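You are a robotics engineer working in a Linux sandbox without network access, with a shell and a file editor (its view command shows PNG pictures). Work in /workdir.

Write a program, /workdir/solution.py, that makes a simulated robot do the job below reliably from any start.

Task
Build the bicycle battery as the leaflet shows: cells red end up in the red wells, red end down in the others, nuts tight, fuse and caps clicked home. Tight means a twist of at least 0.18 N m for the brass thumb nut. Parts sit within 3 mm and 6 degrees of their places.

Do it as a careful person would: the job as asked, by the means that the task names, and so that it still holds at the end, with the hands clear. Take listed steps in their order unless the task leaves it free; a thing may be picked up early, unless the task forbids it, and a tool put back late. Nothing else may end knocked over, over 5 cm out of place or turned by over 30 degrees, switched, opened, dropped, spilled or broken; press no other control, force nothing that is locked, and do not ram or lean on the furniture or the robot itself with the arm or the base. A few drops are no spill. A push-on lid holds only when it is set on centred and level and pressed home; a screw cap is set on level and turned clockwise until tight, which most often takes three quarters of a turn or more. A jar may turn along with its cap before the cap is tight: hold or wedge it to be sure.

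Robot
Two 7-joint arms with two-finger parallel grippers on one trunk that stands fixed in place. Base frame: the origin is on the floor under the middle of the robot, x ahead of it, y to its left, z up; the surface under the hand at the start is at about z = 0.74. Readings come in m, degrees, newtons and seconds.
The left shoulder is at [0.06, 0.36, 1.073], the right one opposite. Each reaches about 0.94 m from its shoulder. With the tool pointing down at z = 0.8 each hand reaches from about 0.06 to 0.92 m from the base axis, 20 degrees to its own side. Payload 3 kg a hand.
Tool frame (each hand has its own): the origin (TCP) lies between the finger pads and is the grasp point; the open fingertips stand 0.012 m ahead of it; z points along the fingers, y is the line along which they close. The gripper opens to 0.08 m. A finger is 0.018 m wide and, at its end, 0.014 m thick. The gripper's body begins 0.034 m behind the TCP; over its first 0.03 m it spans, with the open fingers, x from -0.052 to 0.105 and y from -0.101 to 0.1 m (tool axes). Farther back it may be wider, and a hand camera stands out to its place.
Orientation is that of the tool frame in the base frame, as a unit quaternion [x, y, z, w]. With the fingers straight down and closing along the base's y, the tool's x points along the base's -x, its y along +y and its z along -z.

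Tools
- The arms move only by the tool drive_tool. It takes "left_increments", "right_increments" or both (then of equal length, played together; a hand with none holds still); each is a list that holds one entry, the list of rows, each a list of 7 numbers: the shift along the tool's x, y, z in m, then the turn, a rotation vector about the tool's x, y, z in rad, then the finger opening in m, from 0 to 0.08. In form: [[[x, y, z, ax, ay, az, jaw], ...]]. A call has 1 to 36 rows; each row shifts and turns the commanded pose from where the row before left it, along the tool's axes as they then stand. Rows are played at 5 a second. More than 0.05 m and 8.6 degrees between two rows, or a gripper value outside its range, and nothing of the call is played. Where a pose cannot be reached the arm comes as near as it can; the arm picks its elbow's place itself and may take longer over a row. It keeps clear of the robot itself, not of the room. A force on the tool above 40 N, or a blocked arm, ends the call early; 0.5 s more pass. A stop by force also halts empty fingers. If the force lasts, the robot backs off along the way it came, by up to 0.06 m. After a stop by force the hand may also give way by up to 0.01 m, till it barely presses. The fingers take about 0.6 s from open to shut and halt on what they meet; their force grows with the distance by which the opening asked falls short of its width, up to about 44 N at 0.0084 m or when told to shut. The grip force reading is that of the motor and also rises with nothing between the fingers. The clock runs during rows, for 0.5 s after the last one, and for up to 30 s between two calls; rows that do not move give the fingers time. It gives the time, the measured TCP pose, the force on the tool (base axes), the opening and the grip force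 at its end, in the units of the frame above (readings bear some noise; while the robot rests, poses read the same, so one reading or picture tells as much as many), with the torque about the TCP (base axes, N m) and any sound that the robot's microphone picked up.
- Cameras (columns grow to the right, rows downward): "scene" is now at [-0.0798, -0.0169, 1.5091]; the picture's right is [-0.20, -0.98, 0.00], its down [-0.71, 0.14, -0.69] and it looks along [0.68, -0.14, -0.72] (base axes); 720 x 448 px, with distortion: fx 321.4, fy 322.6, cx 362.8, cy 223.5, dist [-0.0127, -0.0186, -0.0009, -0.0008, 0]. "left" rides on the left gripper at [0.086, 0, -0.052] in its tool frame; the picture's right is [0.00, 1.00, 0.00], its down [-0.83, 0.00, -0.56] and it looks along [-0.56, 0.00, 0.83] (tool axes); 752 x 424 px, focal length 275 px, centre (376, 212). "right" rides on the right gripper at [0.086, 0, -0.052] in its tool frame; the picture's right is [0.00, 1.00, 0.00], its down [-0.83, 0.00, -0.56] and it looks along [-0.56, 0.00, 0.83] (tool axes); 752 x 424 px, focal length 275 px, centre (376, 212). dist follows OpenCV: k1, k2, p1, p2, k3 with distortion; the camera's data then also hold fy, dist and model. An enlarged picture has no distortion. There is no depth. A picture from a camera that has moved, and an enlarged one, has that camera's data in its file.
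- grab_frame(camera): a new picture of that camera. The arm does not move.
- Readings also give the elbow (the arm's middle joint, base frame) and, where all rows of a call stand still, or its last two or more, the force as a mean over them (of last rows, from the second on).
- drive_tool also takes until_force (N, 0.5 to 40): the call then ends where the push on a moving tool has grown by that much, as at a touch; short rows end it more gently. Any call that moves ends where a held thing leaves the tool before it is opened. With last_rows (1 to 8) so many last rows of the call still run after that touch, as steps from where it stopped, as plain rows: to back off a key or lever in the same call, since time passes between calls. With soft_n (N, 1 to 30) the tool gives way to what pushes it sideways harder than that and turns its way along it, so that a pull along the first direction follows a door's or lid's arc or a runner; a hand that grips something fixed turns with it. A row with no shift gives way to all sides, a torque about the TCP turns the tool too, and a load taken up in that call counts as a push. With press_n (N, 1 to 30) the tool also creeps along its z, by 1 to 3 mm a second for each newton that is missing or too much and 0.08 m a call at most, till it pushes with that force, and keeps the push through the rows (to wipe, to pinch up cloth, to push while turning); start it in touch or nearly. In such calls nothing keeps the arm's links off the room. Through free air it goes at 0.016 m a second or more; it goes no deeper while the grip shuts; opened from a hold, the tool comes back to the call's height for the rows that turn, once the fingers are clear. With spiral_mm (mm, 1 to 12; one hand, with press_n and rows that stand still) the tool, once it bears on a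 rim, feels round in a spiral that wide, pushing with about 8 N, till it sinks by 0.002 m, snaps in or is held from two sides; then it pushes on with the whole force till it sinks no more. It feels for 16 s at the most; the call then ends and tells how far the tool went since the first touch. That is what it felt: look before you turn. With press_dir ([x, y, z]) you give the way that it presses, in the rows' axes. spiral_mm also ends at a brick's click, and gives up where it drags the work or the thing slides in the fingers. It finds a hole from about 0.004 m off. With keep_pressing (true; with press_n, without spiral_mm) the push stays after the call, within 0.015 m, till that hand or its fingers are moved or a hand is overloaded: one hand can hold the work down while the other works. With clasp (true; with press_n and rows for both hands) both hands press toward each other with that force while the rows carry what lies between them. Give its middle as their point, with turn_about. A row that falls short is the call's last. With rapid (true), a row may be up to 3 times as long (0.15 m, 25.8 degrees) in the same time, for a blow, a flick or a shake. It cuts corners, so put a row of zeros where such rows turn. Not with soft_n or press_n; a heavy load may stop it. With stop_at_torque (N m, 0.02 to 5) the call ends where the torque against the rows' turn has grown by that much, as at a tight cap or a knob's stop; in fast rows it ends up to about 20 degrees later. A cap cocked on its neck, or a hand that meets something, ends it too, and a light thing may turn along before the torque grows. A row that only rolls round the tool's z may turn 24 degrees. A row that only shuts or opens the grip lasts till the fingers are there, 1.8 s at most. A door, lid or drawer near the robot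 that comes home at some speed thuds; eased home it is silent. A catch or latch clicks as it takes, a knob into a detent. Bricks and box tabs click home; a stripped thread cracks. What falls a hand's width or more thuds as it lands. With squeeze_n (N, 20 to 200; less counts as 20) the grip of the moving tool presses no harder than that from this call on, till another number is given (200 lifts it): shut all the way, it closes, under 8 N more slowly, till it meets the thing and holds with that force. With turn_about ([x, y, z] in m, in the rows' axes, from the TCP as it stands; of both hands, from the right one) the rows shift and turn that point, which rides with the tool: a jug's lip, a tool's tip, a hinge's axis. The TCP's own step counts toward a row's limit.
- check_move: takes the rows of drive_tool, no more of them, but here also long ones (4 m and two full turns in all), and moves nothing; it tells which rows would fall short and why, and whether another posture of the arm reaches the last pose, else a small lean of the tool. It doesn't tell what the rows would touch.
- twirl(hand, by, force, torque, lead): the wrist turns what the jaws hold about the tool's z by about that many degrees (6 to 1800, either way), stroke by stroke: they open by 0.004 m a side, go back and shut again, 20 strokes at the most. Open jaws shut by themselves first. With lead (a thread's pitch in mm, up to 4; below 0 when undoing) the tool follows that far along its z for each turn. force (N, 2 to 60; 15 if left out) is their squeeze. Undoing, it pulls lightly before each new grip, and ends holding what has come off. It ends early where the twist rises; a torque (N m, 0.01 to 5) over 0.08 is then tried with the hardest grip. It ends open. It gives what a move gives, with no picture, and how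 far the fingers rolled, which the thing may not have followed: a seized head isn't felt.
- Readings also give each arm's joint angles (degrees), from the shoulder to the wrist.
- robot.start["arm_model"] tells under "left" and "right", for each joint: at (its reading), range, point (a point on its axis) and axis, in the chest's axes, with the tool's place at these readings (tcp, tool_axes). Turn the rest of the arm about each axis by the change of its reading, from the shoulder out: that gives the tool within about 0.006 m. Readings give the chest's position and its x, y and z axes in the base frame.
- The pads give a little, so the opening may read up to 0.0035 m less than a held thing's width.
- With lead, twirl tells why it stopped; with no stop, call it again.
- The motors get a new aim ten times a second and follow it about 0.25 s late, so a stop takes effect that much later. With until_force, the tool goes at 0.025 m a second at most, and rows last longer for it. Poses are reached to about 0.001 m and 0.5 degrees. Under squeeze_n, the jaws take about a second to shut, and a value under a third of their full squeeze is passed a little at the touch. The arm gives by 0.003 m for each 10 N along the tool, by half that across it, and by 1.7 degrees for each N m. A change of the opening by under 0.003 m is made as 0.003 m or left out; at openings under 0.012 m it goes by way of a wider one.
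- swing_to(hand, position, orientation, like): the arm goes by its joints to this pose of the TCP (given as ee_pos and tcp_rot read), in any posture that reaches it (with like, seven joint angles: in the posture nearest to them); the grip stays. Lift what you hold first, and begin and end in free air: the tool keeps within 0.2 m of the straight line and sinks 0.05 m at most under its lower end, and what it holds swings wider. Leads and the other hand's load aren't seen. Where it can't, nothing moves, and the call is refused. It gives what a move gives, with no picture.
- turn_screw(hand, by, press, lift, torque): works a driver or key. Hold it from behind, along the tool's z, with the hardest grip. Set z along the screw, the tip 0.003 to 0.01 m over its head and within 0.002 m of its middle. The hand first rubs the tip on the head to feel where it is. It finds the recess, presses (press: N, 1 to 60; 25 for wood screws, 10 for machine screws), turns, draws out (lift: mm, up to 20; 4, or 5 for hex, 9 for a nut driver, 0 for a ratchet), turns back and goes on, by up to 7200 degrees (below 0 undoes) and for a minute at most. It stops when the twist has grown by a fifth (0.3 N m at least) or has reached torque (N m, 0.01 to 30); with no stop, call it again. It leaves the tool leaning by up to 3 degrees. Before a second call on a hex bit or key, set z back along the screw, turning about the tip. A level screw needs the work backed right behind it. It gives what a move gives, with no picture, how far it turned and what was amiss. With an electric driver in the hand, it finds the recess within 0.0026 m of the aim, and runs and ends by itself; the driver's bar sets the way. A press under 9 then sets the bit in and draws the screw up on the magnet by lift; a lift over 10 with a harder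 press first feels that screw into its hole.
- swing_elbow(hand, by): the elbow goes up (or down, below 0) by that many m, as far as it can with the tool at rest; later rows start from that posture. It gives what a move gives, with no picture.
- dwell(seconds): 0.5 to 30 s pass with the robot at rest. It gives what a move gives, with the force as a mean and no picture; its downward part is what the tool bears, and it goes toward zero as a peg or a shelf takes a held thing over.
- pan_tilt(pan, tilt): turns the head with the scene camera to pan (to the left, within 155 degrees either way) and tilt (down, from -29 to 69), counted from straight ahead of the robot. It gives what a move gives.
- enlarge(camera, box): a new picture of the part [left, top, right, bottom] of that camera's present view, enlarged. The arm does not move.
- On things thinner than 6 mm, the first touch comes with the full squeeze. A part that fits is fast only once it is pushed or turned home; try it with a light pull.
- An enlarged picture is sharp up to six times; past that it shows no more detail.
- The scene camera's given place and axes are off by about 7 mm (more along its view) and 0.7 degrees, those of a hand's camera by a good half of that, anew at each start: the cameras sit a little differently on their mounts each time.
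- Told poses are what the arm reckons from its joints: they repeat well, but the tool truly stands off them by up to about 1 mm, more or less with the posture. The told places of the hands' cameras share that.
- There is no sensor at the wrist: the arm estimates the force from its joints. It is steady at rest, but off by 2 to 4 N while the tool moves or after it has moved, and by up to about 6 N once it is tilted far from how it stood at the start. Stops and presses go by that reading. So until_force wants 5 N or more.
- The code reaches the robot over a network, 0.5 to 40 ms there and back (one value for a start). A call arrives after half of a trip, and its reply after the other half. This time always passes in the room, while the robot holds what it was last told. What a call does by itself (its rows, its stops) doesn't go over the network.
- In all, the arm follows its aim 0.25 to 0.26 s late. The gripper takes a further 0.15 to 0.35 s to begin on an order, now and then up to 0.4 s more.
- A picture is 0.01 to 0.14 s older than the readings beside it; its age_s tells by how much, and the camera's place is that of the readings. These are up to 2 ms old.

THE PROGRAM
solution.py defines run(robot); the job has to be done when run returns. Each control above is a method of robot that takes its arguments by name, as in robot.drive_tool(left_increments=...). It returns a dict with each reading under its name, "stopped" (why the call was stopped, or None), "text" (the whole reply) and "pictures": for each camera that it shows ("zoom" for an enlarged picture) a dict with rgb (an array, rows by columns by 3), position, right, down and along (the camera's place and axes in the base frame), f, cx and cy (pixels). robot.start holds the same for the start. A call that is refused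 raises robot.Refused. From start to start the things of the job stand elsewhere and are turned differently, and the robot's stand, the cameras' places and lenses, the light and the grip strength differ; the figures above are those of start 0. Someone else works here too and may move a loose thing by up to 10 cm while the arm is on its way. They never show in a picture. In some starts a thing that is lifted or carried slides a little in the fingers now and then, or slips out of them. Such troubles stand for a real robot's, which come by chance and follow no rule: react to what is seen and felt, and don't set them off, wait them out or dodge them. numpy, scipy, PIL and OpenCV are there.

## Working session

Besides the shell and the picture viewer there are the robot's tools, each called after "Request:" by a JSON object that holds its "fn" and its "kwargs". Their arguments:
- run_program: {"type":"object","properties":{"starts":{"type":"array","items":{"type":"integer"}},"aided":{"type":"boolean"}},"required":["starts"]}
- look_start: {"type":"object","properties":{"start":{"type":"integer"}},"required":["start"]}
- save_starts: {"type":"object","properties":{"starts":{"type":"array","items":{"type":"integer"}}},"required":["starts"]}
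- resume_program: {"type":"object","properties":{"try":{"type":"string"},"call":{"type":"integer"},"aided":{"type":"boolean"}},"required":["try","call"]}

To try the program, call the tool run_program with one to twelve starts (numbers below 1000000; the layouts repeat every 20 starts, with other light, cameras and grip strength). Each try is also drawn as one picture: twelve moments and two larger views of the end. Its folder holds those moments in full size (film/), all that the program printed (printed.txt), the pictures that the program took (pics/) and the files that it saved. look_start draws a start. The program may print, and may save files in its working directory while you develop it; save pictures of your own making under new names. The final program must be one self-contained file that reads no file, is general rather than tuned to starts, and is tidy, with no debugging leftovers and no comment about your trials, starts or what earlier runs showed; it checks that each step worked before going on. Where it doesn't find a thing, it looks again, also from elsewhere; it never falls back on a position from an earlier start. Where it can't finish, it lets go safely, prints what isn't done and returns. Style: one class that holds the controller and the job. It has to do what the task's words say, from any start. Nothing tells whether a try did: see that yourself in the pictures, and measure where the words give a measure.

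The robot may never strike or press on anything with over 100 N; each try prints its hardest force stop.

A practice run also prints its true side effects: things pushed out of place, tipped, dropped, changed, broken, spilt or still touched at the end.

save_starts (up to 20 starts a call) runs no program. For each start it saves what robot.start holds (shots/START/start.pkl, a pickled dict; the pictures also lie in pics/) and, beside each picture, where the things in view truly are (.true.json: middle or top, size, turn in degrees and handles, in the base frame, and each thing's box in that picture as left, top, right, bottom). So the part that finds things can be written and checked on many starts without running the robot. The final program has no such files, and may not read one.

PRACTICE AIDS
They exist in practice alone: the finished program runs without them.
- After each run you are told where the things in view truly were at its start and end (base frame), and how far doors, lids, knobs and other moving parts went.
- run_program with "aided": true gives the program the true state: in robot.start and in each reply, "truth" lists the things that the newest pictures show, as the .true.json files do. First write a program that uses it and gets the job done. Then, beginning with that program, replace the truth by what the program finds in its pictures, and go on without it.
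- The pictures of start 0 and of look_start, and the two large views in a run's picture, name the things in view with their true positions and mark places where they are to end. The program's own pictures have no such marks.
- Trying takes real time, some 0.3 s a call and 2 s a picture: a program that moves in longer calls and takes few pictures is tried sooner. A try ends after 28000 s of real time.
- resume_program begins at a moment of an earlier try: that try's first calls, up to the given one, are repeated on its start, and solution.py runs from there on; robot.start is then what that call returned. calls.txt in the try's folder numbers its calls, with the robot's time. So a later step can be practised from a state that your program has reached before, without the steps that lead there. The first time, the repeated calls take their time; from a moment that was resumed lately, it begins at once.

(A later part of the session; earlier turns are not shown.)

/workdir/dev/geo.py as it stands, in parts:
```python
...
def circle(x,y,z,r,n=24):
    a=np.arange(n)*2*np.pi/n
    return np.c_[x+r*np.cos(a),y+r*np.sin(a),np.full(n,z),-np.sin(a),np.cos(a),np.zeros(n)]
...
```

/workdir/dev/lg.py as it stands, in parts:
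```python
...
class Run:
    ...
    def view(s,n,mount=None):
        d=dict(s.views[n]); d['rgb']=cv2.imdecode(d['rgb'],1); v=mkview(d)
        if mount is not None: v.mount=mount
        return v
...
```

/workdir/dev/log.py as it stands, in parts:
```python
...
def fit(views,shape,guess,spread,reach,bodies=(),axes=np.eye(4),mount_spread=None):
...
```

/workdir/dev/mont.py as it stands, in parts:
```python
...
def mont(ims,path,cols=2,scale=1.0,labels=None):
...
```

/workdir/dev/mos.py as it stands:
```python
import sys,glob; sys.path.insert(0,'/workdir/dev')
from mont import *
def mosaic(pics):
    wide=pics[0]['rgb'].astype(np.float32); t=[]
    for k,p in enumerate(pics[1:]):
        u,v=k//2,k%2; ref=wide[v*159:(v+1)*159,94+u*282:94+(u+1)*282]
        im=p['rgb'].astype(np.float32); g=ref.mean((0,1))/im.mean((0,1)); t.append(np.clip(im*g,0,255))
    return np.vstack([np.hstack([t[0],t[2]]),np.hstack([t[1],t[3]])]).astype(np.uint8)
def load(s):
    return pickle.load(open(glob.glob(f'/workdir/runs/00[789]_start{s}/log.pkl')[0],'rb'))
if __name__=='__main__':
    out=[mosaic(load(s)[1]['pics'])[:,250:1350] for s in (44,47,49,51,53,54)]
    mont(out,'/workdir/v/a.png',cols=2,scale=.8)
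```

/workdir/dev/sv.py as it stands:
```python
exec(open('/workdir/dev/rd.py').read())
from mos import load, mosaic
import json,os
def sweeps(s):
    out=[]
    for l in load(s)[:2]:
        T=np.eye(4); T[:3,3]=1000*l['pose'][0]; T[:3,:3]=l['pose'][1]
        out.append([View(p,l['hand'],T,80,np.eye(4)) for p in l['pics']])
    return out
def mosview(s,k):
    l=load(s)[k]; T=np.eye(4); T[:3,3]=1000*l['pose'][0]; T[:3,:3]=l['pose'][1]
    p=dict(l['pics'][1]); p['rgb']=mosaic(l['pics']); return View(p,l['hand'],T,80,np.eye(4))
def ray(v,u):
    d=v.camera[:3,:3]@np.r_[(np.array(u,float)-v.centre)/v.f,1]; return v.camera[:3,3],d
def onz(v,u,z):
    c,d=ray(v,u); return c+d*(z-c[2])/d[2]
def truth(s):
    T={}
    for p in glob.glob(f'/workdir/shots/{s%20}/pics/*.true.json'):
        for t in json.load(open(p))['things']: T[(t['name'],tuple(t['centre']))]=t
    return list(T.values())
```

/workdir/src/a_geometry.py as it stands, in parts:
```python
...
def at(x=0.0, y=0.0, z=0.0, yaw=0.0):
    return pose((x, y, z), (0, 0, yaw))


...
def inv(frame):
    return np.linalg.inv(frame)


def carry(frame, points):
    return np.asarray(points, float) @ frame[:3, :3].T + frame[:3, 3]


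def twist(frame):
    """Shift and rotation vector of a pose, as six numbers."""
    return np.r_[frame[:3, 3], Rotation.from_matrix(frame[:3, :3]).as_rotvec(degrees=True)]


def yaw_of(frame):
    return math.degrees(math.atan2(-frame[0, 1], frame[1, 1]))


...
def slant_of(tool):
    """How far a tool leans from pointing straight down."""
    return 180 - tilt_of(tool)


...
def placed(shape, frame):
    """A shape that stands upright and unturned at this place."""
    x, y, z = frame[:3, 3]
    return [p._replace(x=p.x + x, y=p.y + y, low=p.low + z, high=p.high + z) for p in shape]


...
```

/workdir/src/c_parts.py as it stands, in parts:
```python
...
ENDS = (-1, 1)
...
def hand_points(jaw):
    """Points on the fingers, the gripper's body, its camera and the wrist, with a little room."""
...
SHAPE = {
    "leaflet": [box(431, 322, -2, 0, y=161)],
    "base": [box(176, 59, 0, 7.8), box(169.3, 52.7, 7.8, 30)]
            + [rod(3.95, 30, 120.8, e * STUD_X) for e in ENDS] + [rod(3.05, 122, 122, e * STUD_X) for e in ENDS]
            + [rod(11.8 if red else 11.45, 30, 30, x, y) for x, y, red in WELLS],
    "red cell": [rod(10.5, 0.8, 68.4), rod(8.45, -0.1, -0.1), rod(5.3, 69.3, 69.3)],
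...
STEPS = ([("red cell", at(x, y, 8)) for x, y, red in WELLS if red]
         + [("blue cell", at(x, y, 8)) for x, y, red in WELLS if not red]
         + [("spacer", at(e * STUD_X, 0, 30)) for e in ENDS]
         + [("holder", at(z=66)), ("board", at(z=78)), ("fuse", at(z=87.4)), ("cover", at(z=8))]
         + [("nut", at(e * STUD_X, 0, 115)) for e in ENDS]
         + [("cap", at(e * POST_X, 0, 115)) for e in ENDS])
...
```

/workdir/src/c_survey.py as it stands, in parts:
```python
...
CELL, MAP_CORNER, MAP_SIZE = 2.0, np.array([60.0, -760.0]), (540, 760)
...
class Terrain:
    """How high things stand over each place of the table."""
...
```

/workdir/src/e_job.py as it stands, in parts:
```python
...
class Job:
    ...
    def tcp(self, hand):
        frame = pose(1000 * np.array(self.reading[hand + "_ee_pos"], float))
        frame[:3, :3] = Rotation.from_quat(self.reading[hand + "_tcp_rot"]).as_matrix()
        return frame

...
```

View /workdir/v/a.png

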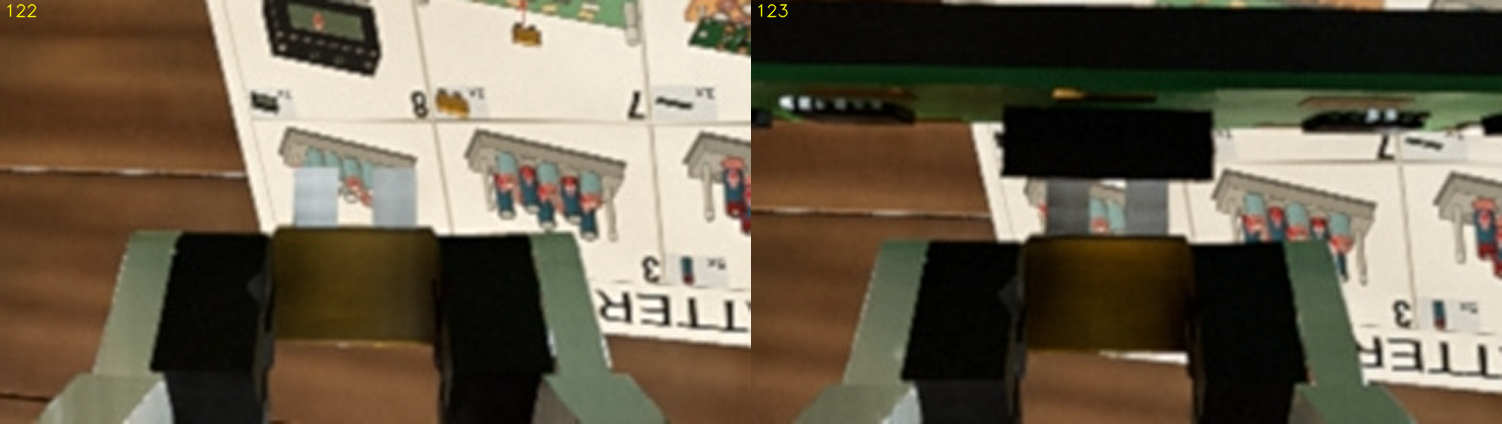

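```bash
cd /workdir; ls runs; grep -l "heard" runs/*/printed.txt; cat dev/x4.py dev/x5.py dev/x6.py | cut -c1-240
```

```text
002_start0
003_start0
004_start0
005_start0
006_start5
007_start25
007_start33
007_start35
007_start37
008_start40
008_start41
008_start42
008_start43
008_start44
008_start45
008_start46
008_start47
008_start48
008_start49
009_start50
009_start51
009_start52
009_start53
009_start54
009_start55
009_start56
009_start57
009_start58
009_start59
010_start0
011_start0
012_start0
013_start0
014_start0
015_start0
016_start0
runs/013_start0/printed.txt
def run(robot):
    s=mkdev(robot); h='right'; s.mount[h]=M0; base=at(638.1,-199,740,-105.3); FS=SHAPE['fuse']
    F=flat(549,-280,-125); grip=inv(F)@at(549,-280,753)@downward(55)
    s.move(h,up(s,h,1000)); t=s.reading['time_s']; s.swing(h,at(500,-300,1000)@downward(0)); print('swing',s.reading['time_s']-t,s.reading['right_joint angles']); notes(s)
    held=pick(s,h,'fuse',F,grip,(3,.3,3,.2,4,.2),36)
    F=flat(430,-70,180)
    G=F@inv(held); s.move(h,hi(G),at(z=10)@G); s.move(h,at(z=.5)@G,step=3); s.say('set',h); s.move(h,jaw=36,rest=2); s.move(h,up(s,h,900))
    grip=inv(F)@at(430+1.5+2.1,-70,740+14.85+.5)@downward(0,45)
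    held=pick(s,h,'fuse',F,grip,(3,.3,3,.2,4,.2),36,z=900)
    print('held',twist(inv(held)),'planned',twist(grip))
    board=base@at(z=78)
    best=max((s.arm[h].solve([board@at(z=30,yaw=y)@inv(held)])[1][0],y) for y in(0,180)); print(best); y=180
    opts=[(s.arm[h].solve([board@at(z=30,yaw=y)@inv(held)]),y,(board@at(z=30,yaw=y)@inv(held)@LENS)[:3,3]) for y in(0,180)]; print(opts)
    y=min(opts,key=lambda o:o[2][0])[1]
    G=board@at(z=9.4,yaw=y)@inv(held)
    s.move(h,up(s,h,1020)); t=s.reading['time_s']; s.swing(h,at(z=170)@G); print('swing',s.reading['time_s']-t,s.reading['right_joint angles']); notes(s)
    for dz in (70,25):
        s.move(h,at(z=dz)@G,step=25); s.say('peek',h)
        v=s.keep('peek',s.picture(h),kind='board')
        r=fit([v],SHAPE['board'],board,(2,2,.5,.2,.2,1),2,bodies=[(v.tcp@held,FS)]); print('  board',twist(inv(board)@r.pose),r[1:]); s.log[-1]['pose']=r.pose
        v=s.keep('held',s.close_up(h,np.r_[corners(v.tcp@held,FS),corners(board,SHAPE['board'][1:2])],6),kind='fuse')
        q=fit([v],FS,v.tcp@held,(1,1,1,2,2,2),1.5); print('  slip',twist(inv(held)@inv(v.tcp)@q.pose),q[1:]); s.log[-1]['pose']=q.pose
        if dz==70: board=r.pose; G=board@at(z=9.4,yaw=y)@inv(held)
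    s.move(h,at(z=9)@G,step=5); s.settle(h,at(z=9)@G); s.say('above',h); s.keep('above',s.close_up(h,corners(board@at(z=9),FS),8))
    for dz in (5,3,1.5,0,-1.5):
        ok=s.move(h,at(z=dz)@G,step=1,until_force=6); s.say('in %g'%dz,h); notes(s); s.keep('in',s.close_up(h,corners(board@at(z=9),FS),8))
        if not ok: break
    s.move(h,jaw=30,rest=2); notes(s); s.keep('open',s.close_up(h,corners(board@at(z=9),FS),8))
    s.move(h,at(z=170)@G)
    s.swing(h,board@at(z=170)@downward(180))
    s.move(h,board@at(z=80)@downward(180),jaw=0); s.keep('look',s.close_up(h,corners(board@at(z=9),FS),8))
    P=board@at(z=9.4+19+12)@downward(180)
    s.move(h,at(z=8)@P,step=15); s.say('pre',h)
    ok=s.move(h,at(z=-8)@P,step=1,until_force=8); s.say('touch',h); notes(s)
    ok=s.move(h,at(z=-14)@P,step=1,until_force=22); s.say('press',h); notes(s)
    s.move(h,at(z=40)@P);  s.keep('look',s.close_up(h,corners(board@at(z=9),FS),8))
    s.move(h,at(z=100)@P)
    s.save()
def run(robot):
    s=mkdev(robot); h='right'; s.mount[h]=M1; base=at(638.1,-198.5,740,-105.3)
    stack=[(base@at(z=66),SHAPE['holder']),(base@at(z=78),SHAPE['board'])]
    held=pick(s,h,'cover',at(771,-215,740,70),at(z=101)@downward(0),(3,3,.5,.2,.2,3),78,hover=90,z=1000,squeeze=40)
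    W=base@at(0,0,6,180); G=W@inv(held)
    s.move(h,at(z=150)@base@at(y=-170)@inv(base)@G); s.say('peek',h)
    v=s.keep('peek',s.close_up(h,corners(base,SHAPE['base']),5),kind='board')
    r=fit([v],SHAPE['board'],base@at(z=78),(2,2,.5,.2,.2,1),3,bodies=[(v.tcp@held,SHAPE['cover'])]); print('  board',twist(inv(base)@r.pose),r[1:]); s.log[-1]['pose']=r.pose
    base=r.pose@at(z=-78); base=at(*base[:2,3],740,yaw_of(base))
    W=base@at(0,0,6,180); G=W@inv(held)
    s.move(h,at(z=150)@G,at(z=95)@G,step=25); s.settle(h,at(z=90)@G); s.say('above',h); s.keep('above',s.picture(h))
    for dz in (60,30,15,-3):
        ok=s.move(h,at(z=dz)@G,step=5,until_force=7); s.say('in %g'%dz,h); notes(s)
        if not ok: break
    s.keep('in',s.picture(h))
    s.move(h,jaw=74,rest=2); notes(s); s.move(h,at(z=80)@G)
    v=s.keep('after',s.close_up(h,corners(W,SHAPE['cover']),5),kind='cover')
    r=fit([v],SHAPE['cover'],W,(2,2,5,1,1,1),3); print('  cover',twist(inv(W)@r.pose),r[1:]); s.log[-1]['pose']=r.pose
    # nut
    held=pick(s,h,'nut',at(455,52,740),at(z=13.5)@downward(20),(4,4,.3,.1,.1,.01),44,reach=6,z=930); print('held',twist(inv(held)))
    N=base@at(STUD_X,0,112,105); G=N@inv(held)
    s.move(h,hi(G,930),at(z=45)@G); s.say('peek',h)
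    v=s.keep('peek',s.close_up(h,corners(N,SHAPE['nut']),25),kind='stud'); SHAPE['stud']=[rod(3.95,0,9),rod(3,10,10),box(176,60,-106,0,-STUD_X)]
    r=fit([v],SHAPE['stud'],base@at(STUD_X,0,112),(2,2,1,.2,.2,.5),3,bodies=[(v.tcp@held,SHAPE['nut'])]); print('  stud',twist(inv(base)@r.pose),r[1:]); s.log[-1]['pose']=r.pose
    N=at(*r.pose[:2,3],852,0); G=N@inv(held)
    s.move(h,at(z=14)@G,step=10); s.settle(h,at(z=13)@G); s.say('above',h); s.keep('above',s.close_up(h,corners(N,SHAPE['nut']),15))
    ok=s.move(h,at(z=0)@G,step=2,until_force=6); s.say('touch',h); notes(s); s.keep('touch',s.close_up(h,corners(N,SHAPE['nut']),15))
    s.save()
def run(robot):
    s=mkdev(robot); h='right'; s.mount[h]=M1; base=at(637.8,-199,740,-105.5); s.jaw[h]=0
    held=inv(at(z=12.85)@downward(20))
    s.move(h,at(z=35)@s.tcp(h),step=10)
    v=s.keep('held',s.close_up(h,corners(s.tcp(h)@held,SHAPE['nut']),6),kind='nut')
    r=fit([v],SHAPE['nut'],v.tcp@held,(1.5,1.5,.2,.3,.3,.01),3); held=inv(v.tcp)@r.pose; print('held',twist(held),r[1:]); s.log[-1]['pose']=r.pose
    N=base@at(STUD_X,0,115)
    v=s.keep('peek',s.close_up(h,corners(N,SHAPE['nut']),25),kind='cover'); sh=[p._replace(low=p.low+8,high=p.high+8) for p in SHAPE['cover']]+STUDS
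    r=fit([v],sh,base,(2,2,.5,.1,.1,.5),3,bodies=[(v.tcp@held,SHAPE['nut'])]); print('  base',twist(inv(base)@r.pose),r[1:]); s.log[-1]['pose']=r.pose@at(z=8); base=r.pose
    N=at(*carry(base,(STUD_X,0,115)),0); G=N@inv(held)
    s.move(h,at(z=11)@G,step=10); s.settle(h,at(z=10)@G); s.say('above',h); s.keep('above',s.close_up(h,corners(N,SHAPE['nut']),15))
    ok=s.move(h,at(z=0)@G,step=1,until_force=6); s.say('touch',h); notes(s); s.keep('touch',s.close_up(h,corners(N,SHAPE['nut']),15))
    print(s.reading['right_joint angles'])
    for i in range(3):
        t=time.time()
        s.reading.update(robot.twirl(hand=h,by=1080,force=15,torque=.25,lead=1.25)); s.say('twirl',h); notes(s); print(yaw_of(s.tcp(h)),s.reading['right_joint angles'],time.time()-t,[k for k in s.reading if not k.startswith(('left','right')
        s.keep('twirl',s.close_up(h,corners(N,SHAPE['nut']),25))
        if 'twist' in s.reading['text']: break
    s.jaw[h]=s.opening(h)
    s.move(h,at(z=60)@s.tcp(h),jaw=40)
    v=s.keep('after',s.close_up(h,corners(N,SHAPE['nut']),25),kind='nut')
    r=fit([v],sh,base,(3,3,.5,.1,.1,3),4,bodies=[(N,SHAPE['nut'])]); print('  base',twist(inv(base)@r.pose),r[1:]); base=r.pose
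    N=at(*carry(base,(STUD_X,0,115)),0)
    r=fit([v],SHAPE['nut'],N,(.2,.2,4,.1,.1,.01),4); print('  nut',twist(inv(N)@r.pose),r[1:]); s.log[-1]['pose']=r.pose
    # cap
    held=pick(s,h,'cap',at(554.9,-104,740),at(z=14)@downward(75-90),(4,4,.3,.1,.1,.01),36,reach=5,z=930); print('held',twist(held))
    N=at(*carry(base,(-POST_X,0,115)),0); G=N@inv(held)
    s.move(h,hi(G,930),at(z=45)@G); s.say('peek',h)
    v=s.keep('peek',s.close_up(h,corners(N,SHAPE['nut']),25),kind='cover')
    r=fit([v],sh,base,(2,2,.5,.1,.1,.5),3,bodies=[(v.tcp@held,SHAPE['cap'])]); print('  base',twist(inv(base)@r.pose),r[1:]); s.log[-1]['pose']=r.pose@at(z=8); base=r.pose
    N=at(*carry(base,(-POST_X,0,115)),0); G=N@inv(held)
    s.move(h,at(z=11)@G,step=10); s.settle(h,at(z=10)@G); s.say('above',h); s.keep('above',s.close_up(h,corners(N,SHAPE['nut']),15))
    for f in (6,12,20,30):
        ok=s.move(h,at(z=-12)@G,step=1,until_force=f); s.goal=G; s.say('press %d'%f,h); notes(s); s.keep('press',s.close_up(h,corners(N,SHAPE['nut']),15))
        if 'heard' in s.reading['text']: break
    s.move(h,jaw=36,rest=2); s.move(h,at(z=60)@G)
    v=s.keep('after',s.close_up(h,corners(N,SHAPE['nut']),25),kind='cap')
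    r=fit([v],SHAPE['cap'],N,(.2,.2,4,.1,.1,.01),4); print('  cap',twist(inv(N)@r.pose),r[1:]); s.log[-1]['pose']=r.pose
    s.save()
```

```bash
cd /workdir; cut -c1-300 runs/013_start0/printed.txt | tail -42; echo; cut -c1-300 runs/015_start0/printed.txt | tail -30; cat dev/x0.py | sed -n 1,40p | cut -c1-200
```

```text
swing 2.3000000000000114 [4.4, -12.2, 3.1, 143.6, 1.3, 48.7, 6.9]
[161.2] hover fuse p=[ 549.2 -280.2  823. ] err=[ 0.2 -0.2  0. ] rot=[ 0.51  0.26 -0.44] F=[-0.1  0.   0.8] jaw=36.5 gf=0.0
  fit [-0.89  0.    0.24  0.05  0.07  0.03] (0.8518518518518519, 189)
[164.1] down p=[ 550.2 -280.   752.9] err=[ 0.33  0.3  -0.09] rot=[-0.07 -0.11  0.14] F=[-1.  -0.7  1.7] jaw=36.5 gf=0.0
[165.8] shut p=[ 550.  -280.8  752.9] err=[-0.2 -0.8  0. ] rot=[-0.    0.   -0.51] F=[-0.5 -0.2  1.1] jaw=18.0 gf=28.9
[168.8] lifted p=[ 550.3 -279.6  960.8] err=[0.43 0.7  0.8 ] rot=[-0.03  0.3   0.14] F=[-0.6 -0.8 -0.7] jaw=18.0 gf=28.9
  slip [-0.96 -0.12  0.54  0.61  0.42  0.33] (0.9140625, 128)
[173.5] set p=[428.9 -70.4 753.9] err=[-0.12 -0.95  0.25] rot=[-0.03 -0.09 -0.05] F=[-1.1 -0.9 -0.1] jaw=18.0 gf=29.1
[178.6] hover fuse p=[433.1 -70.2 825.5] err=[-0.5  -0.2   0.15] rot=[-0.19  0.28  0.17] F=[-1.2 -2.1  0.6] jaw=36.0 gf=0.1
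  fit [-1.03  0.04  0.07 -0.03  0.12 -0.03] (0.9096385542168675, 166)
[181.3] down p=[433.3 -70.8 756.5] err=[-0.36  0.2   1.1 ] rot=[-0.08 -0.2   0.32] F=[-1.3 -1.8  0.1] jaw=36.0 gf=0.1
[183.0] shut p=[433.4 -70.8 756.2] err=[ 0.1  0.  -0.3] rot=[-0. -0. -0.] F=[-1.3 -1.6 -0.2] jaw=17.8 gf=29.5
[185.4] lifted p=[432.7 -72.  899.3] err=[-0.96 -1.   -0.7 ] rot=[-0.27 -0.05 -0.13] F=[-1.9 -1.1  0.2] jaw=17.8 gf=29.7
  slip [-0.4  -0.99  0.7  -1.42 -0.13  0.73] (0.9794520547945206, 146)
held [  0.82  14.15  15.8  102.55 100.85 -41.07] planned [  0.    12.75  16.4  100.84 100.84 -41.77]
(np.float64(41.164392054325816), 0)
[((array([[   5.77,   52.54,    4.6 ,   69.16,   14.15,   98.53, -156.88]]), array([41.16])), 0, array([ 745.69, -230.94,  841.83])), ((array([[ 75.69,  42.53, -50.89, 137.25,  16.07, -14.58,  41.  ]]), array([18.42])), 180, array([ 530.51, -167.06,  841.83]))]
swing 3.5999999999999943 [15.4, 2.9, 0.8, 132.0, -75.0, 22.7, 98.4]
[192.3] peek p=[ 625.2 -194.   913.6] err=[0.53 0.48 0.4 ] rot=[-0.28 -0.02  0.08] F=[-0.9 -0.6  0.8] jaw=17.8 gf=29.4
  board [ 0.74  0.08 -0.08 -0.06  0.06 -0.32] (0.9333333333333333, 270)
  slip [ 0.34 -0.27 -0.93 -0.78  0.42 -0.05] (0.8055555555555556, 72)
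[193.5] peek p=[ 624.2 -195.   867.7] err=[-0.39  0.17 -0.43] rot=[-0.1  -0.03  0.05] F=[-0.8  0.1  0.8] jaw=17.8 gf=28.9
  board [-0.11 -0.26  0.04  0.02 -0.02 -0.07] (0.8431372549019608, 306)
  slip [ 0.25 -0.68 -0.59 -2.52 -0.2  -0.02] (0.8292682926829268, 123)
[195.1] above p=[ 624.7 -195.2  852.4] err=[ 0.11 -0.03  0.27] rot=[-0.1  -0.03  0.05] F=[-1.4  0.7  1.1] jaw=17.8 gf=29.4
[196.8] in 5 p=[ 625.1 -194.8  849.9] err=[0.51 0.37 1.77] rot=[ 0.21 -0.32 -0.32] F=[-0.7  0.6  5.5] jaw=17.8 gf=29.4
[198.3] in 3 p=[ 624.8 -195.2  848.6] err=[ 0.21 -0.03  2.47] rot=[ 0.09 -0.17 -0.03] F=[-1.2  1.2  2. ] jaw=17.8 gf=29.0
   >> ["stopped in row 5 (right hand): the force on the tool changed by as much as was asked; the commanded pose now lies on the row's line, as far along as the tool got"]
[208.4] pre p=[ 637.6 -199.7  867.4] err=[-0.41  0.09  1.08] rot=[ 0.04 -0.1  -0.18] F=[ 0.7 -0.1 -0.7] jaw=0.0 gf=34.3
[210.7] touch p=[ 638.6 -200.   864.1] err=[ 0.59 -0.21 13.78] rot=[ 0.04 -0.1  -0.18] F=[ 1.  -1.1  1.2] jaw=0.0 gf=33.9
   >> ["stopped in row 9 (right hand): the force on the tool changed by as much as was asked; the commanded pose now lies on the row's line, as far along as the tool got"]
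[214.8] press p=[ 638.8 -200.3  859.4] err=[ 0.79 -0.51 15.08] rot=[-0.28 -0.06  0.23] F=[0.5 0.1 2.7] jaw=0.0 gf=34.0
   >> ['heard: snap', "stopped in row 18 (right hand): the force on the tool changed by as much as was asked; the commanded pose now lies on the row's line, as far along as the tool got"]

[272.5] above p=[ 613.6 -271.7  878.1] err=[-0.27 -0.35  0.4 ] rot=[-0.08 -0.26 -0.04] F=[-0.4  0.2  0.7] jaw=22.8 gf=28.0
[274.9] touch p=[ 613.5 -271.8  874.2] err=[-0.37 -0.45  6.5 ] rot=[-0.08 -0.26 -0.04] F=[ 0.  -0.5  1.1] jaw=22.8 gf=28.4
   >> ["stopped in row 9 (right hand): the force on the tool changed by as much as was asked; the commanded pose now lies on the row's line, as far along as the tool got"]
[13.9, 19.0, -4.8, 125.5, 3.2, 35.2, -13.3]
[338.9] twirl p=[ 609.5 -276.   875.3] err=[-4.37 -4.65  7.6 ] rot=[ -0.38  -0.45 151.33] F=[-0.3 -1.   0.2] jaw=35.8 gf=0.0
   >> ['fingers rolled: 1050.0', 'strokes: 7']
-131.33191223778854 [56.2, 27.0, -47.2, 125.0, 31.3, 39.7, 118.7] 164.9478418827057 ['stopped', 'text', 'time_s', 'chest position', 'chest axes', 'head pan, tilt', '2.85 times; it has an f, cx and cy of its own', 'pictures', 'arm_model', 'stopped in row 9 (right hand)', 'fingers rolled', 'strokes']
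[401.5] twirl p=[ 607.3 -276.9  871.7] err=[-6.57 -5.55  4.  ] rot=[ -0.19   0.22 152.2 ] F=[-0.5 -1.   0.3] jaw=35.8 gf=0.0
   >> ['fingers rolled: 900.0', 'strokes: 6']
-132.20279446024585 [55.8, 27.2, -46.9, 125.3, 32.0, 39.6, 118.9] 172.3800413608551 ['stopped', 'text', 'time_s', 'chest position', 'chest axes', 'head pan, tilt', '2.85 times; it has an f, cx and cy of its own', 'pictures', 'arm_model', 'stopped in row 9 (right hand)', 'fingers rolled', 'strokes']
[462.6] twirl p=[ 607.7 -280.3  870.2] err=[-6.17 -8.95  2.5 ] rot=[ -0.13  -0.36 -28.67] F=[-0.1 -1.1  0.1] jaw=0.0 gf=0.0
   >> ['fingers rolled: 415.0', 'strokes: 6', 'stopped: the grip shut on nothing']
48.66960179682575 [17.8, 18.8, -9.4, 127.0, 6.0, 34.1, -44.7] 146.78044176101685 ['stopped', 'text', 'time_s', 'chest position', 'chest axes', 'head pan, tilt', '2.85 times; it has an f, cx and cy of its own', 'pictures', 'arm_model', 'stopped in row 9 (right hand)', 'fingers rolled', 'strokes']
  base [-1.56  0.51  0.08  0.   -0.01  0.47] (0.052132701421800945, 211)
  nut [ 0.03 -0.03 -2.74 -0.    0.   -0.  ] (0.09473684210526316, 95)
[467.4] hover cap p=[ 555.5 -104.   823.3] err=[ 0.6  0.  -0.7] rot=[0.24 0.08 0.06] F=[-0.6 -0.7  0.4] jaw=36.0 gf=0.1
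  fit [ 0.65  0.72  0.18  0.01 -0.02  0.  ] (0.9520958083832335, 167)
[470.2] down p=[ 554.8 -102.7  753.6] err=[-0.74  0.58 -0.58] rot=[ 0.24 -0.01  0.06] F=[-0.8 -0.4  0.1] jaw=36.0 gf=0.1
[472.2] shut p=[ 554.8 -102.7  753.6] err=[0. 0. 0.] rot=[-0.   -0.   -0.47] F=[-0.4 -0.5  0.1] jaw=18.7 gf=26.4
[475.0] lifted p=[ 554.9 -104.2  929.8] err=[-0.64 -0.92 -0.2 ] rot=[-0.02 -0.21  0.06] F=[-0.6 -0.3 -0.4] jaw=18.7 gf=26.9
  slip [ 0.05  0.29 -0.15 -0.07  0.17 -0.  ] (0.8272727272727273, 110)
held [  -0.84   -0.02   13.58  -22.84 -178.4     0.24]
[476.5] peek p=[ 642.5 -177.   913. ] err=[ 0.08 -0.27 -0.4 ] rot=[-0.26  0.06  0.34] F=[-0.1 -0.2  0.7] jaw=18.7 gf=26.2
  base [-0.94 -0.69 -0.03  0.    0.   -0.16] (0.008032128514056224, 249)
[480.3] above p=[ 642.1 -175.5  878.2] err=[ 0.05  0.16 -0.18] rot=[-0.03  0.04  0.23] F=[ 0.3 -0.7  0.5] jaw=18.7 gf=26.3
[485.5] press 6 p=[ 642.1 -175.4  856.8] err=[  0.05   0.26 -11.58] rot=[-0.03  0.04  0.23] F=[-0.5 -0.3  0.9] jaw=18.7 gf=26.4
[486.4] press 12 p=[ 641.9 -176.3  855.5] err=[ -0.15  -0.64 -12.88] rot=[-0.03  0.03 -0.23] F=[0.  0.  1.2] jaw=18.7 gf=26.3
[487.5] press 20 p=[ 642.  -175.1  856.8] err=[ -0.05   0.56 -11.58] rot=[-0.03  0.03 -0.23] F=[ 0.4 -0.4  0.5] jaw=18.7 gf=26.2
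[488.5] press 30 p=[ 641.9 -176.3  856.5] err=[ -0.15  -0.64 -11.88] rot=[-0.03  0.04  0.23] F=[ 0.5 -0.6  0.3] jaw=18.7 gf=26.9
  cap [ 0.  0.  0.  0. -0.  0.] (0.0, 112)

import pickle, time
np.set_printoptions(precision=2, suppress=True, linewidth=200)
def corners(frame, shape):
    return carry(frame,[(p.x+a*p.half_x,p.y+b*p.half_y,z) for p in shape for a in(-1,1) for b in(-1,1) for z in(p.low,p.high)])
class Dev(Job):
    def __init__(s, robot):
        super().__init__(robot); s.log=[]
    def move(s,h,*g,**k):
        s.goal=g[-1] if g else s.tcp(h); return super().move(h,*g,**k)
    def keep(s,tag,view,**k):
        d=dict(view.__dict__); d['rgb']=view.rgb.astype(np.uint8); s.log.append(dict(tag=tag,view=d,**k)); return view
    def save(s): pickle.dump(s.log,open('log.pkl','wb'))
    def say(s,tag,h):
        e=s.tcp(h)[:3,3]-s.goal[:3,3]
        t=s.reading.get('text','')
        print(f"[{s.reading['time_s']:.1f}] {tag} p={s.tcp(h)[:3,3]} err={e} rot={twist(inv(s.goal)@s.tcp(h))[3:]} F={s.force(h)} jaw={s.opening(h):.1f} gf={s.reading[h+'_gripper_force']}")
    def looking(s,target,dist,yaw,lean):
        T=downward(yaw,lean); cam=T@LENS
        T[:3,3]=np.array(target)-dist*cam[:3,2]-cam[:3,3]; return T
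    def calib(s,h,base):
        c=carry(base,(0,0,40)); out=c[:2]-s.arm[h].shoulder[:2]; az=math.degrees(math.atan2(out[1],out[0])); sg=1 if h=='right' else -1
        views=[]
        for yaw,lean,dist in ((0,34,300),(-70,10,230),(0,0,260),(80,34,200),(150,5,240),(80,5,300)):
            T=s.looking(c,dist,az+sg*yaw,lean)
            ok=s.move(h,T); s.say('cal',h); print(ok,s.reading[h+'_joint angles'])
            views.append(s.keep('cal',s.close_up(h,corners(base,SHAPE['base']))))
        t=time.time()
        r=fit(views,SHAPE['base'],base,(8,8,3,.3,.3,3),8,mount_spread=(4,4,5,.5,.5,.5))
        r=fit(views,SHAPE['base'],r.pose,(8,8,3,.3,.3,3),2,mount_spread=(4,4,5,.5,.5,.5))
        s.mount[h]=views[0].mount
        print('calib',h,twist(s.mount[h]),twist(r.pose),r.support,r.count,time.time()-t)
        return r.pose
M0=pose((-2.58,-3.,-2.96),(.3,.2,.37)); B0=at(638.08,-198.56,740,-105.24)
def notes(s):
    t=s.reading['text'].split('\n'); t=[l for l in t if not l.startswith(('left_','right_','chest','head','time_s','right joints','left joints'))]
    if t: print('   >>',t)
def up(s,h,z=960):
    T=s.tcp(h).copy(); T[2,3]=max(T[2,3],z); return T
def hi(T,z=960):
```

```bash
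cd /workdir; sed -n '/GRASP red cell/,/DONE red cell 1/p' runs/016_start0/printed.txt | head -24 | cut -c1-250; grep measure_load runs/016_start0/printed.txt | cut -c1-120 | head -30; cat > /tmp/t.py <<'E'
exec(open('/workdir/dev/lg.py').read())
R=Run('016')
import zlib
st={c:pickle.loads(zlib.decompress(b)) for c,t,b in R.states}
old=[p for k,p,a in st[37]['things'] if k=='cover'][0]; new=[p for k,p,a in st[369]['things'] if k=='cover'][0]
print(twist(old),twist(new))
for n in range(20,96):
    v=R.view(n); a=fit([v],SHAPE['cover'],old,(2,2,1,.1,.1,2),3); b=fit([v],SHAPE['cover'],new,(2,2,1,.1,.1,2),3)
    if max(a.count,b.count)>40: print(n,R.views[n]['call'],R.views[n]['tag'],v.hand,'old %.2f/%d new %.2f/%d'%(a.support,a.count,b.support,b.count),end=' | ')
E
python3 /tmp/t.py
```

```text
[82s c42] GRASP red cell left at [685.13  40.35 780.44] tilt 0 slant 0 grip [ 0.  0. 69.] q [ 26.  46.   1.  89.  -0.  45. -33.]
      play c43 grasp left ok=True {'squeeze_n': 30} z=815.3 err=[0.  0.1 0. ] rot=[-0.  0. -0.] F=[-0.4, 0.9, 2.4] T=[-0.15, 0.1, -0.04] jaw=20.2 None
      fit#16 grasp v22 s=0.67 n=101 d=[-0.08  0.12  0.19] r=[-0.06 -0.39  0.1 ]
[86s c45] INSERT red cell [  0.  -12.5] cost 2.4 lift 2.3 slant 0 held [0.2  0.26 0.28]
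      fit#17 measure_load v23 s=0.93 n=58 d=[-0.4   0.83 -0.  ] r=[-0.42 -0.04  0.  ]
      fit#18 locate_battery v23 s=0.93 n=365 d=[ 0.27 -0.07  0.16] r=[ 0.   -0.01  0.03]
      fit#19 locate_battery v23 s=0.93 n=365 d=[-0.01 -0.    0.06] r=[ 0.   -0.01  0.  ]
      play c52 insert left ok=False {'until_force': 7} z=823.8 err=[ 0.86 -0.55  4.62] rot=[ 0.3   0.03 -0.13] F=[-0.4, -0.3, 0.3] T=[0.1, 0.0, 0.1] jaw=19.9 stopped in row 11 (left hand): the force on the tool changed by as much as was asked; the 
red cell: it didn't go in
[99s c53] INSERT red cell [  0.  -12.5] cost 2.1 lift 1.9 slant 1 held [0.6  0.14 0.28]
      fit#20 measure_load v24 s=0.64 n=58 d=[-0.61  2.43 -1.8 ] r=[-3.06 -0.25  0.01]
      fit#21 measure_load v24 s=0.53 n=60 d=[-0.25  0.07 -0.53] r=[ 0.56 -0.02 -0.  ]
      fit#22 measure_load v24 s=0.34 n=56 d=[-0.63  2.4   1.2 ] r=[-1.04  0.02  0.  ]
      fit#23 measure_load v24 s=0.46 n=63 d=[ 0.01 -0.15 -2.07] r=[-3.39 -0.12  0.01]
      fit#24 measure_load v24 s=0.16 n=50 d=[-0.05  0.13 -0.38] r=[ 0.1 -0.1 -0. ]
      fit#25 measure_load v24 s=0.95 n=57 d=[-0.27  1.19 -0.25] r=[-1.11 -0.21  0.  ]
      fit#26 locate_battery v24 s=0.92 n=358 d=[-0.15 -0.18 -0.04] r=[ 0. -0. -0.]
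      fit#27 locate_battery v24 s=0.92 n=358 d=[ 0.   -0.01 -0.01] r=[ 0. -0. -0.]
      play c62 insert left ok=True {'until_force': 7} z=823.9 err=[ 0.4  -0.15  3.84] rot=[-0.25  0.14  0.37] F=[-0.4, 0.4, 5.4] T=[0.12, 0.26, 0.14] jaw=19.7 None
      fit#28 height_over_seat v25 s=0.93 n=85 d=[0.44 0.6  0.98] r=[-0.14 -0.05 -0.  ]
      fit#29 height_over_seat v25 s=0.65 n=100 d=[0.43 0.74 2.24] r=[-0.03 -0.31  0.  ]
[114s c65] DONE red cell 1 base [ 638.16 -197.07] -105.0
[121s c70] GRASP red cell left at [733.58  27.34 780.44] tilt 0 slant 0 grip [ 0.  0. 69.] q [ 22.  55.   6.  72.  -6.  54. -45.]
      play c71 grasp left ok=True {'squeeze_n': 30} z=814.9 err=[0.1 0.5 0.2] rot=[ 0.13 -0.39  0.  ] F=[0.2, 0.1, 0.9] T=[0.21, 0.23, 0.12] jaw=19.9 None
      fit#17 measure_load v23 s=0.93 n=58 d=[-0.4   0.83 -0.  ] r=[-0.42 -0.04  0.  ]
      fit#20 measure_load v24 s=0.64 n=58 d=[-0.61  2.43 -1.8 ] r=[-3.06 -0.25  0.01]
      fit#21 measure_load v24 s=0.53 n=60 d=[-0.25  0.07 -0.53] r=[ 0.56 -0.02 -0.  ]
      fit#22 measure_load v24 s=0.34 n=56 d=[-0.63  2.4   1.2 ] r=[-1.04  0.02  0.  ]
      fit#23 measure_load v24 s=0.46 n=63 d=[ 0.01 -0.15 -2.07] r=[-3.39 -0.12  0.01]
      fit#24 measure_load v24 s=0.16 n=50 d=[-0.05  0.13 -0.38] r=[ 0.1 -0.1 -0. ]
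      fit#25 measure_load v24 s=0.95 n=57 d=[-0.27  1.19 -0.25] r=[-1.11 -0.21  0.  ]
      fit#33 measure_load v29 s=0.83 n=53 d=[ 0.52  0.33 -1.04] r=[-2.32  0.05  0.  ]
      fit#41 measure_load v34 s=0.95 n=59 d=[-1.45 -0.11  0.17] r=[-0.78  0.39 -0.  ]
      fit#49 measure_load v39 s=0.85 n=60 d=[-1.18 -0.39  0.86] r=[-1.52 -0.09  0.  ]
      fit#52 measure_load v40 s=0.90 n=60 d=[ 0.29 -0.07  0.16] r=[-0.49  0.11  0.  ]
      fit#60 measure_load v45 s=0.88 n=58 d=[-2.54 -0.29  1.46] r=[-0.47 -0.25 -0.  ]
      fit#63 measure_load v46 s=0.84 n=58 d=[-0.31 -0.83 -0.07] r=[ 0.21  0.11 -0.  ]
      fit#71 measure_load v51 s=0.97 n=60 d=[-0.98 -0.27  0.91] r=[0.1  0.05 0.  ]
      fit#79 measure_load v56 s=0.95 n=59 d=[-0.56 -0.28  0.6 ] r=[0.22 0.19 0.  ]
      fit#87 measure_load v61 s=0.97 n=64 d=[-0.9   1.05 -0.19] r=[-0.77 -0.22  0.  ]
      fit#95 measure_load v66 s=0.87 n=61 d=[-1.35  1.84 -2.34] r=[-2.61 -0.24  0.01]
      fit#98 measure_load v67 s=0.86 n=64 d=[ 0.15 -0.21 -0.34] r=[-0.62  0.12  0.01]
      fit#106 measure_load v72 s=0.67 n=69 d=[-0.32 -0.95 -0.35] r=[ 0.03  0.78 -0.  ]
      fit#114 measure_load v77 s=0.96 n=49 d=[-0.25  0.12  0.07] r=[-0.05  0.03 -0.  ]
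      fit#122 measure_load v82 s=0.97 n=38 d=[-0.18  0.07  0.14] r=[-0.25  0.05 -0.  ]
      fit#130 measure_load v87 s=0.96 n=348 d=[-0.77 -1.31  0.33] r=[ 0.03  0.1  -0.07]
      fit#138 measure_load v92 s=0.97 n=169 d=[-0.19 -0.59 -0.42] r=[ 0.05  0.18 -0.03]
      fit#151 measure_load v122 s=0.89 n=63 d=[ 0.17  0.22 -0.88] r=[ 1.98 -0.08  0.02]
      fit#154 measure_load v123 s=0.97 n=64 d=[ 2.23 -0.46 -0.13] r=[ 1.53 -0.    0.02]
[ 766.52 -216.74  739.67   -0.05   -0.03   69.66] [ 767.18 -147.88  739.74   -0.04   -0.04   70.04]
23 47 peek left old 0.92/209 new 0.17/177 | 24 55 peek left old 0.93/208 new 0.14/177 | 25 65 height_over_seat left old 1.00/33 new 0.10/41 | 29 75 peek left old 0.94/209 new 0.24/192 | 30 85 height_over_seat left old 1.00/31 new 0.00/42 | 34 96 peek right old 0.61/158 new 0.26/140 | 35 106 height_over_seat right old 0.94/83 new 0.17/58 | 39 116 peek right old 0.31/213 new 0.70/226 | 40 118 peek right old 0.37/206 new 0.89/223 | 41 124 height_over_seat right old 0.14/44 new 0.88/49 | 45 134 peek right old 0.31/213 new 0.67/229 | 46 136 peek right old 0.20/164 new 0.82/215 | 47 148 height_over_seat right old 0.18/44 new 1.00/83 | 51 158 peek right old 0.26/163 new 0.60/149 | 52 168 height_over_seat right old 0.32/56 new 0.80/76 | 53 170 take right old 0.00/0 new 1.00/42 | 56 178 peek right old 0.32/165 new 0.67/148 | 57 188 height_over_seat right old 0.37/30 new 0.73/66 | 61 201 peek left old 0.15/138 new 0.78/222 | 62 209 height_over_seat left old 0.63/62 new 0.91/57 | 66 221 peek left old 0.31/209 new 0.90/199 | 67 223 peek left old 0.26/216 new 0.95/166 | 72 248 peek right old 0.04/83 new 0.30/56 | 77 270 peek right old 0.20/253 new 0.93/195 | 82 290 peek right old 0.28/189 new 0.90/143 | 83 296 height_over_seat right old 1.00/23 new 0.71/42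 | 87 306 peek right old 0.33/206 new 0.45/201 | 88 312 height_over_seat right old 0.20/193 new 0.88/116 | 92 322 peek right old 0.33/172 new 0.27/148 | 93 332 height_over_seat right old 0.20/194 new 0.90/155 | 
```

```bash
cd /workdir; grep -h -E "^\(-?[0-9]+, [0-9]+\)" runs/01[0-2]*/printed.txt; cat > /tmp/t.py <<'E'
exec(open('/workdir/dev/lg.py').read())
R=Run('016')
base=at(638.16,-197.07,740,-105)
for n in (25,30,35,41,47,52,57,62,68,73):
    v=R.view(n); T=v.tcp
    print(n,R.views[n]['tag'],v.hand,'slant %.0f'%slant_of(T),[np.round(carry(inv(T),carry(base,(e*74,0,122)))) for e in ENDS], np.round(carry(inv(T),(766.5,-216.7,854))))
E
python3 /tmp/t.py; grep -E "play c[0-9]+ insert" runs/016_start0/printed.txt | cut -c1-200
```

```text
(0, 60) touch 34.4 [-0.4 -1.4  0.5]
(28, 60) free 66.9 [-0.8 -1.2  0.2]
(0, 95) touch 35.0 [-0.2 -1.1  0.6]
(-38, 0) touch 45.2 [-0.3 -1.2 -0.6]
(-48, 0) touch 45.0 [ 0.  -1.4  1.1]
(40, 0) free 67.1 [-0.5 -1.   0.7]
(50, 0) free 67.4 [-0.4 -0.3  0.3]
(60, 0) touch 51.0 [ 0.3 -1.8  0.2]
(70, 0) touch 49.1 [-0.9 -0.9  2.1]
(80, 0) touch 48.9 [-0.7  0.   1.3]
(90, 0) touch 48.1 [-0.7 -0.7  0.5]
(100, 0) touch 47.4 [ 0.1 -0.1  0.5]
(80, 18) touch 48.8 [-0.7 -1.2  1.4]
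25 height_over_seat left slant 2 [array([59., 48., 31.]), array([-70., -26.,  35.])] [-57. 130.  44.]
30 height_over_seat left slant 2 [array([-30.,   1.,  37.]), array([ 98., -73.,  32.])] [ -42. -141.   45.]
35 height_over_seat right slant 1 [array([-38.,  93.,  36.]), array([ 36., -35.,  37.])] [-120.  -23.   46.]
41 height_over_seat right slant 21 [array([ 33., 124.,  29.]), array([ -3., -19.,  42.])] [-95. 100.  87.]
47 height_over_seat right slant 21 [array([-34.,  -0.,  54.]), array([100.,  38.,   3.])] [  54. -109.   30.]
52 height_over_seat right slant 1 [array([-26.,  71.,  36.]), array([ 48., -57.,  37.])] [-108.  -45.   45.]
57 height_over_seat right slant 1 [array([-35.,  36.,  36.]), array([ 40., -91.,  37.])] [-116.  -81.   46.]
62 height_over_seat left slant 1 [array([23., 14., 36.]), array([ -51., -114.,   36.])] [-119.   26.   46.]
68 height_over_seat left slant 23 [array([69., 78., 14.]), array([-28., -26.,  53.])] [-50. 127.  73.]
73 height_over_seat right slant 19 [array([-60., 113.,  18.]), array([ 10., -15.,  42.])] [-140.   -3.   -2.]
      play c52 insert left ok=False {'until_force': 7} z=823.8 err=[ 0.86 -0.55  4.62] rot=[ 0.3   0.03 -0.13] F=[-0.4, -0.3, 0.3] T=[0.1, 0.0, 0.1] jaw=19.9 stopped in row 11 (left hand): the force o
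      play c62 insert left ok=True {'until_force': 7} z=823.9 err=[ 0.4  -0.15  3.84] rot=[-0.25  0.14  0.37] F=[-0.4, 0.4, 5.4] T=[0.12, 0.26, 0.14] jaw=19.7 None
      play c82 insert left ok=True {'until_force': 7} z=829.9 err=[-0.21 -0.35 -0.27] rot=[-0.21  0.05  0.21] F=[-0.1, 0.2, 0.5] T=[-0.09, 0.22, 0.06] jaw=19.9 None
      play c103 insert right ok=True {'until_force': 7} z=831.3 err=[ 0.66 -0.08 -0.14] rot=[-0.22 -0.03  0.02] F=[-0.3, -0.5, -0.3] T=[0.05, 0.15, -0.1] jaw=20.2 None
      play c121 insert right ok=True {'until_force': 7} z=826.2 err=[0.33 0.04 0.67] rot=[-0.   -0.11  0.15] F=[-1.1, 0.5, 2.2] T=[0.03, -0.05, 0.15] jaw=20.2 None
      play c145 insert right ok=True {'until_force': 7} z=827.3 err=[-0.08  0.03  0.21] rot=[ 0.39  0.01 -0.04] F=[-0.1, -0.1, 1.3] T=[0.18, 0.0, -0.05] jaw=20.4 None
      play c165 insert right ok=True {'until_force': 7} z=831.3 err=[-0.14 -0.31 -0.25] rot=[ 0.31  0.11 -0.01] F=[-1.1, 0.1, 0.8] T=[0.14, 0.06, 0.04] jaw=20.2 None
      play c185 insert right ok=True {'until_force': 7} z=831.6 err=[ 0.48 -0.32  0.34] rot=[-0.1  -0.18 -0.42] F=[-0.2, -0.9, -0.6] T=[0.22, 0.03, 0.04] jaw=20.2 None
      play c206 insert left ok=True {'until_force': 7} z=831.5 err=[-0.18  0.37  0.46] rot=[-0.27 -0.02 -0.1 ] F=[0.4, -1.4, 0.7] T=[0.19, 0.09, -0.04] jaw=20.4 None
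      play c230 insert left ok=True {'until_force': 7} z=832.0 err=[-0.36 -0.34 -0.19] rot=[-0.28  0.1   0.35] F=[1.4, -0.6, -0.6] T=[0.2, 0.2, -0.05] jaw=20.2 None
      play c257 insert right ok=True {'until_force': 7} z=832.4 err=[0.06 0.43 1.08] rot=[-0.16 -0.42  0.11] F=[0.5, -0.8, 2.4] T=[0.3, 0.1, 0.01] jaw=20.4 None
      play c277 insert right ok=True {'until_force': 7} z=831.9 err=[ 0.44 -0.41  1.1 ] rot=[-0.09  0.02 -0.12] F=[-0.9, -1.0, 0.9] T=[0.12, -0.09, 0.2] jaw=14.4 None
      play c293 insert right ok=True {'until_force': 7} z=831.0 err=[-0.24 -0.6   0.18] rot=[-0.01 -0.11  0.3 ] F=[1.0, -1.0, -0.3] T=[0.23, 0.21, -0.04] jaw=14.4 None
      play c309 insert right ok=True {'until_force': 7} z=830.6 err=[ 0.23 -0.35  0.34] rot=[-0.02  0.08  0.26] F=[0.4, 0.1, 0.0] T=[0.27, 0.22, 0.05] jaw=51.4 None
      play c329 insert right ok=False {'until_force': 7} z=839.7 err=[0.01 0.07 3.57] rot=[-0.13 -0.31  0.38] F=[-0.3, -0.5, 0.4] T=[0.15, 0.12, -0.05] jaw=9.6 stopped in row 16 (right hand): the forc
      play c398 insert left ok=True {'until_force': 10} z=852.5 err=[ 0.29 -0.25  3.3 ] rot=[ 0.25 -0.06  0.08] F=[0.1, -1.5, 3.6] T=[0.05, -0.13, 0.19] jaw=17.8 None
      play c406 insert left ok=True {'until_force': 10} z=852.1 err=[ 1.31 -0.41  2.83] rot=[ 0.13 -0.32 -0.29] F=[4.4, -2.9, 6.5] T=[0.11, -0.28, 0.24] jaw=17.8 None
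```

```bash
cd /workdir; cat dev/sv.py; cat > /tmp/t.py <<'E'
exec(open('/workdir/dev/lg.py').read())
R=Run('016')
import zlib
st={c:pickle.loads(zlib.decompress(b)) for c,t,b in R.states}[332]
T=R.view(95).tcp.copy(); print(twist(T),yaw_of(T),slant_of(T)); T[2,3]=760
bodies=[(p,SHAPE[k]) for k,p,a in st['things']]+[(st['base'],SHAPE['base']+[q for i in st['built'] for q in placed(SHAPE[STEPS[i][0]],STEPS[i][1])])]
ter=Terrain(bodies,st['wood'])
im=np.zeros(MAP_SIZE+(3,),np.uint8); im[...,1]=st['free']*70; im[...,0]=st['wood']*200; im[...,2]=np.clip((ter.height-740)*2+100*(ter.height>740),0,255)
k=4; im=cv2.resize(im,None,fx=k,fy=k,interpolation=cv2.INTER_NEAREST)
P=carry(T,hand_points(31))
for p in P:
    i,j=(p[:2]-MAP_CORNER)/CELL*k
    c=(255,255,255) if p[2]<765 else (255,255,0) if p[2]<800 else (0,255,255) if p[2]<865 else (90,90,90)
    cv2.circle(im,(int(j),int(i)),2,c,-1)
i,j=((T[:2,3]-MAP_CORNER)/CELL*k).astype(int)
mont([im[i-500:i+400,j-550:j+550][::-1,::-1].copy()],'/workdir/v/a.png',cols=1,scale=.8,labels=[''])
E
python3 /tmp/t.py
```

```text
exec(open('/workdir/dev/rd.py').read())
from mos import load, mosaic
import json,os
def sweeps(s):
    out=[]
    for l in load(s)[:2]:
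        T=np.eye(4); T[:3,3]=1000*l['pose'][0]; T[:3,:3]=l['pose'][1]
        out.append([View(p,l['hand'],T,80,np.eye(4)) for p in l['pics']])
    return out
def mosview(s,k):
    l=load(s)[k]; T=np.eye(4); T[:3,3]=1000*l['pose'][0]; T[:3,:3]=l['pose'][1]
    p=dict(l['pics'][1]); p['rgb']=mosaic(l['pics']); return View(p,l['hand'],T,80,np.eye(4))
def ray(v,u):
    d=v.camera[:3,:3]@np.r_[(np.array(u,float)-v.centre)/v.f,1]; return v.camera[:3,3],d
def onz(v,u,z):
    c,d=ray(v,u); return c+d*(z-c[2])/d[2]
def truth(s):
    T={}
    for p in glob.glob(f'/workdir/shots/{s%20}/pics/*.true.json'):
        for t in json.load(open(p))['things']: T[(t['name'],tuple(t['centre']))]=t
    return list(T.values())
[ 551.1  -280.3   779.5  -132.8   -69.56  -54.8 ] -124.70989285280766 44.84938404504905
```

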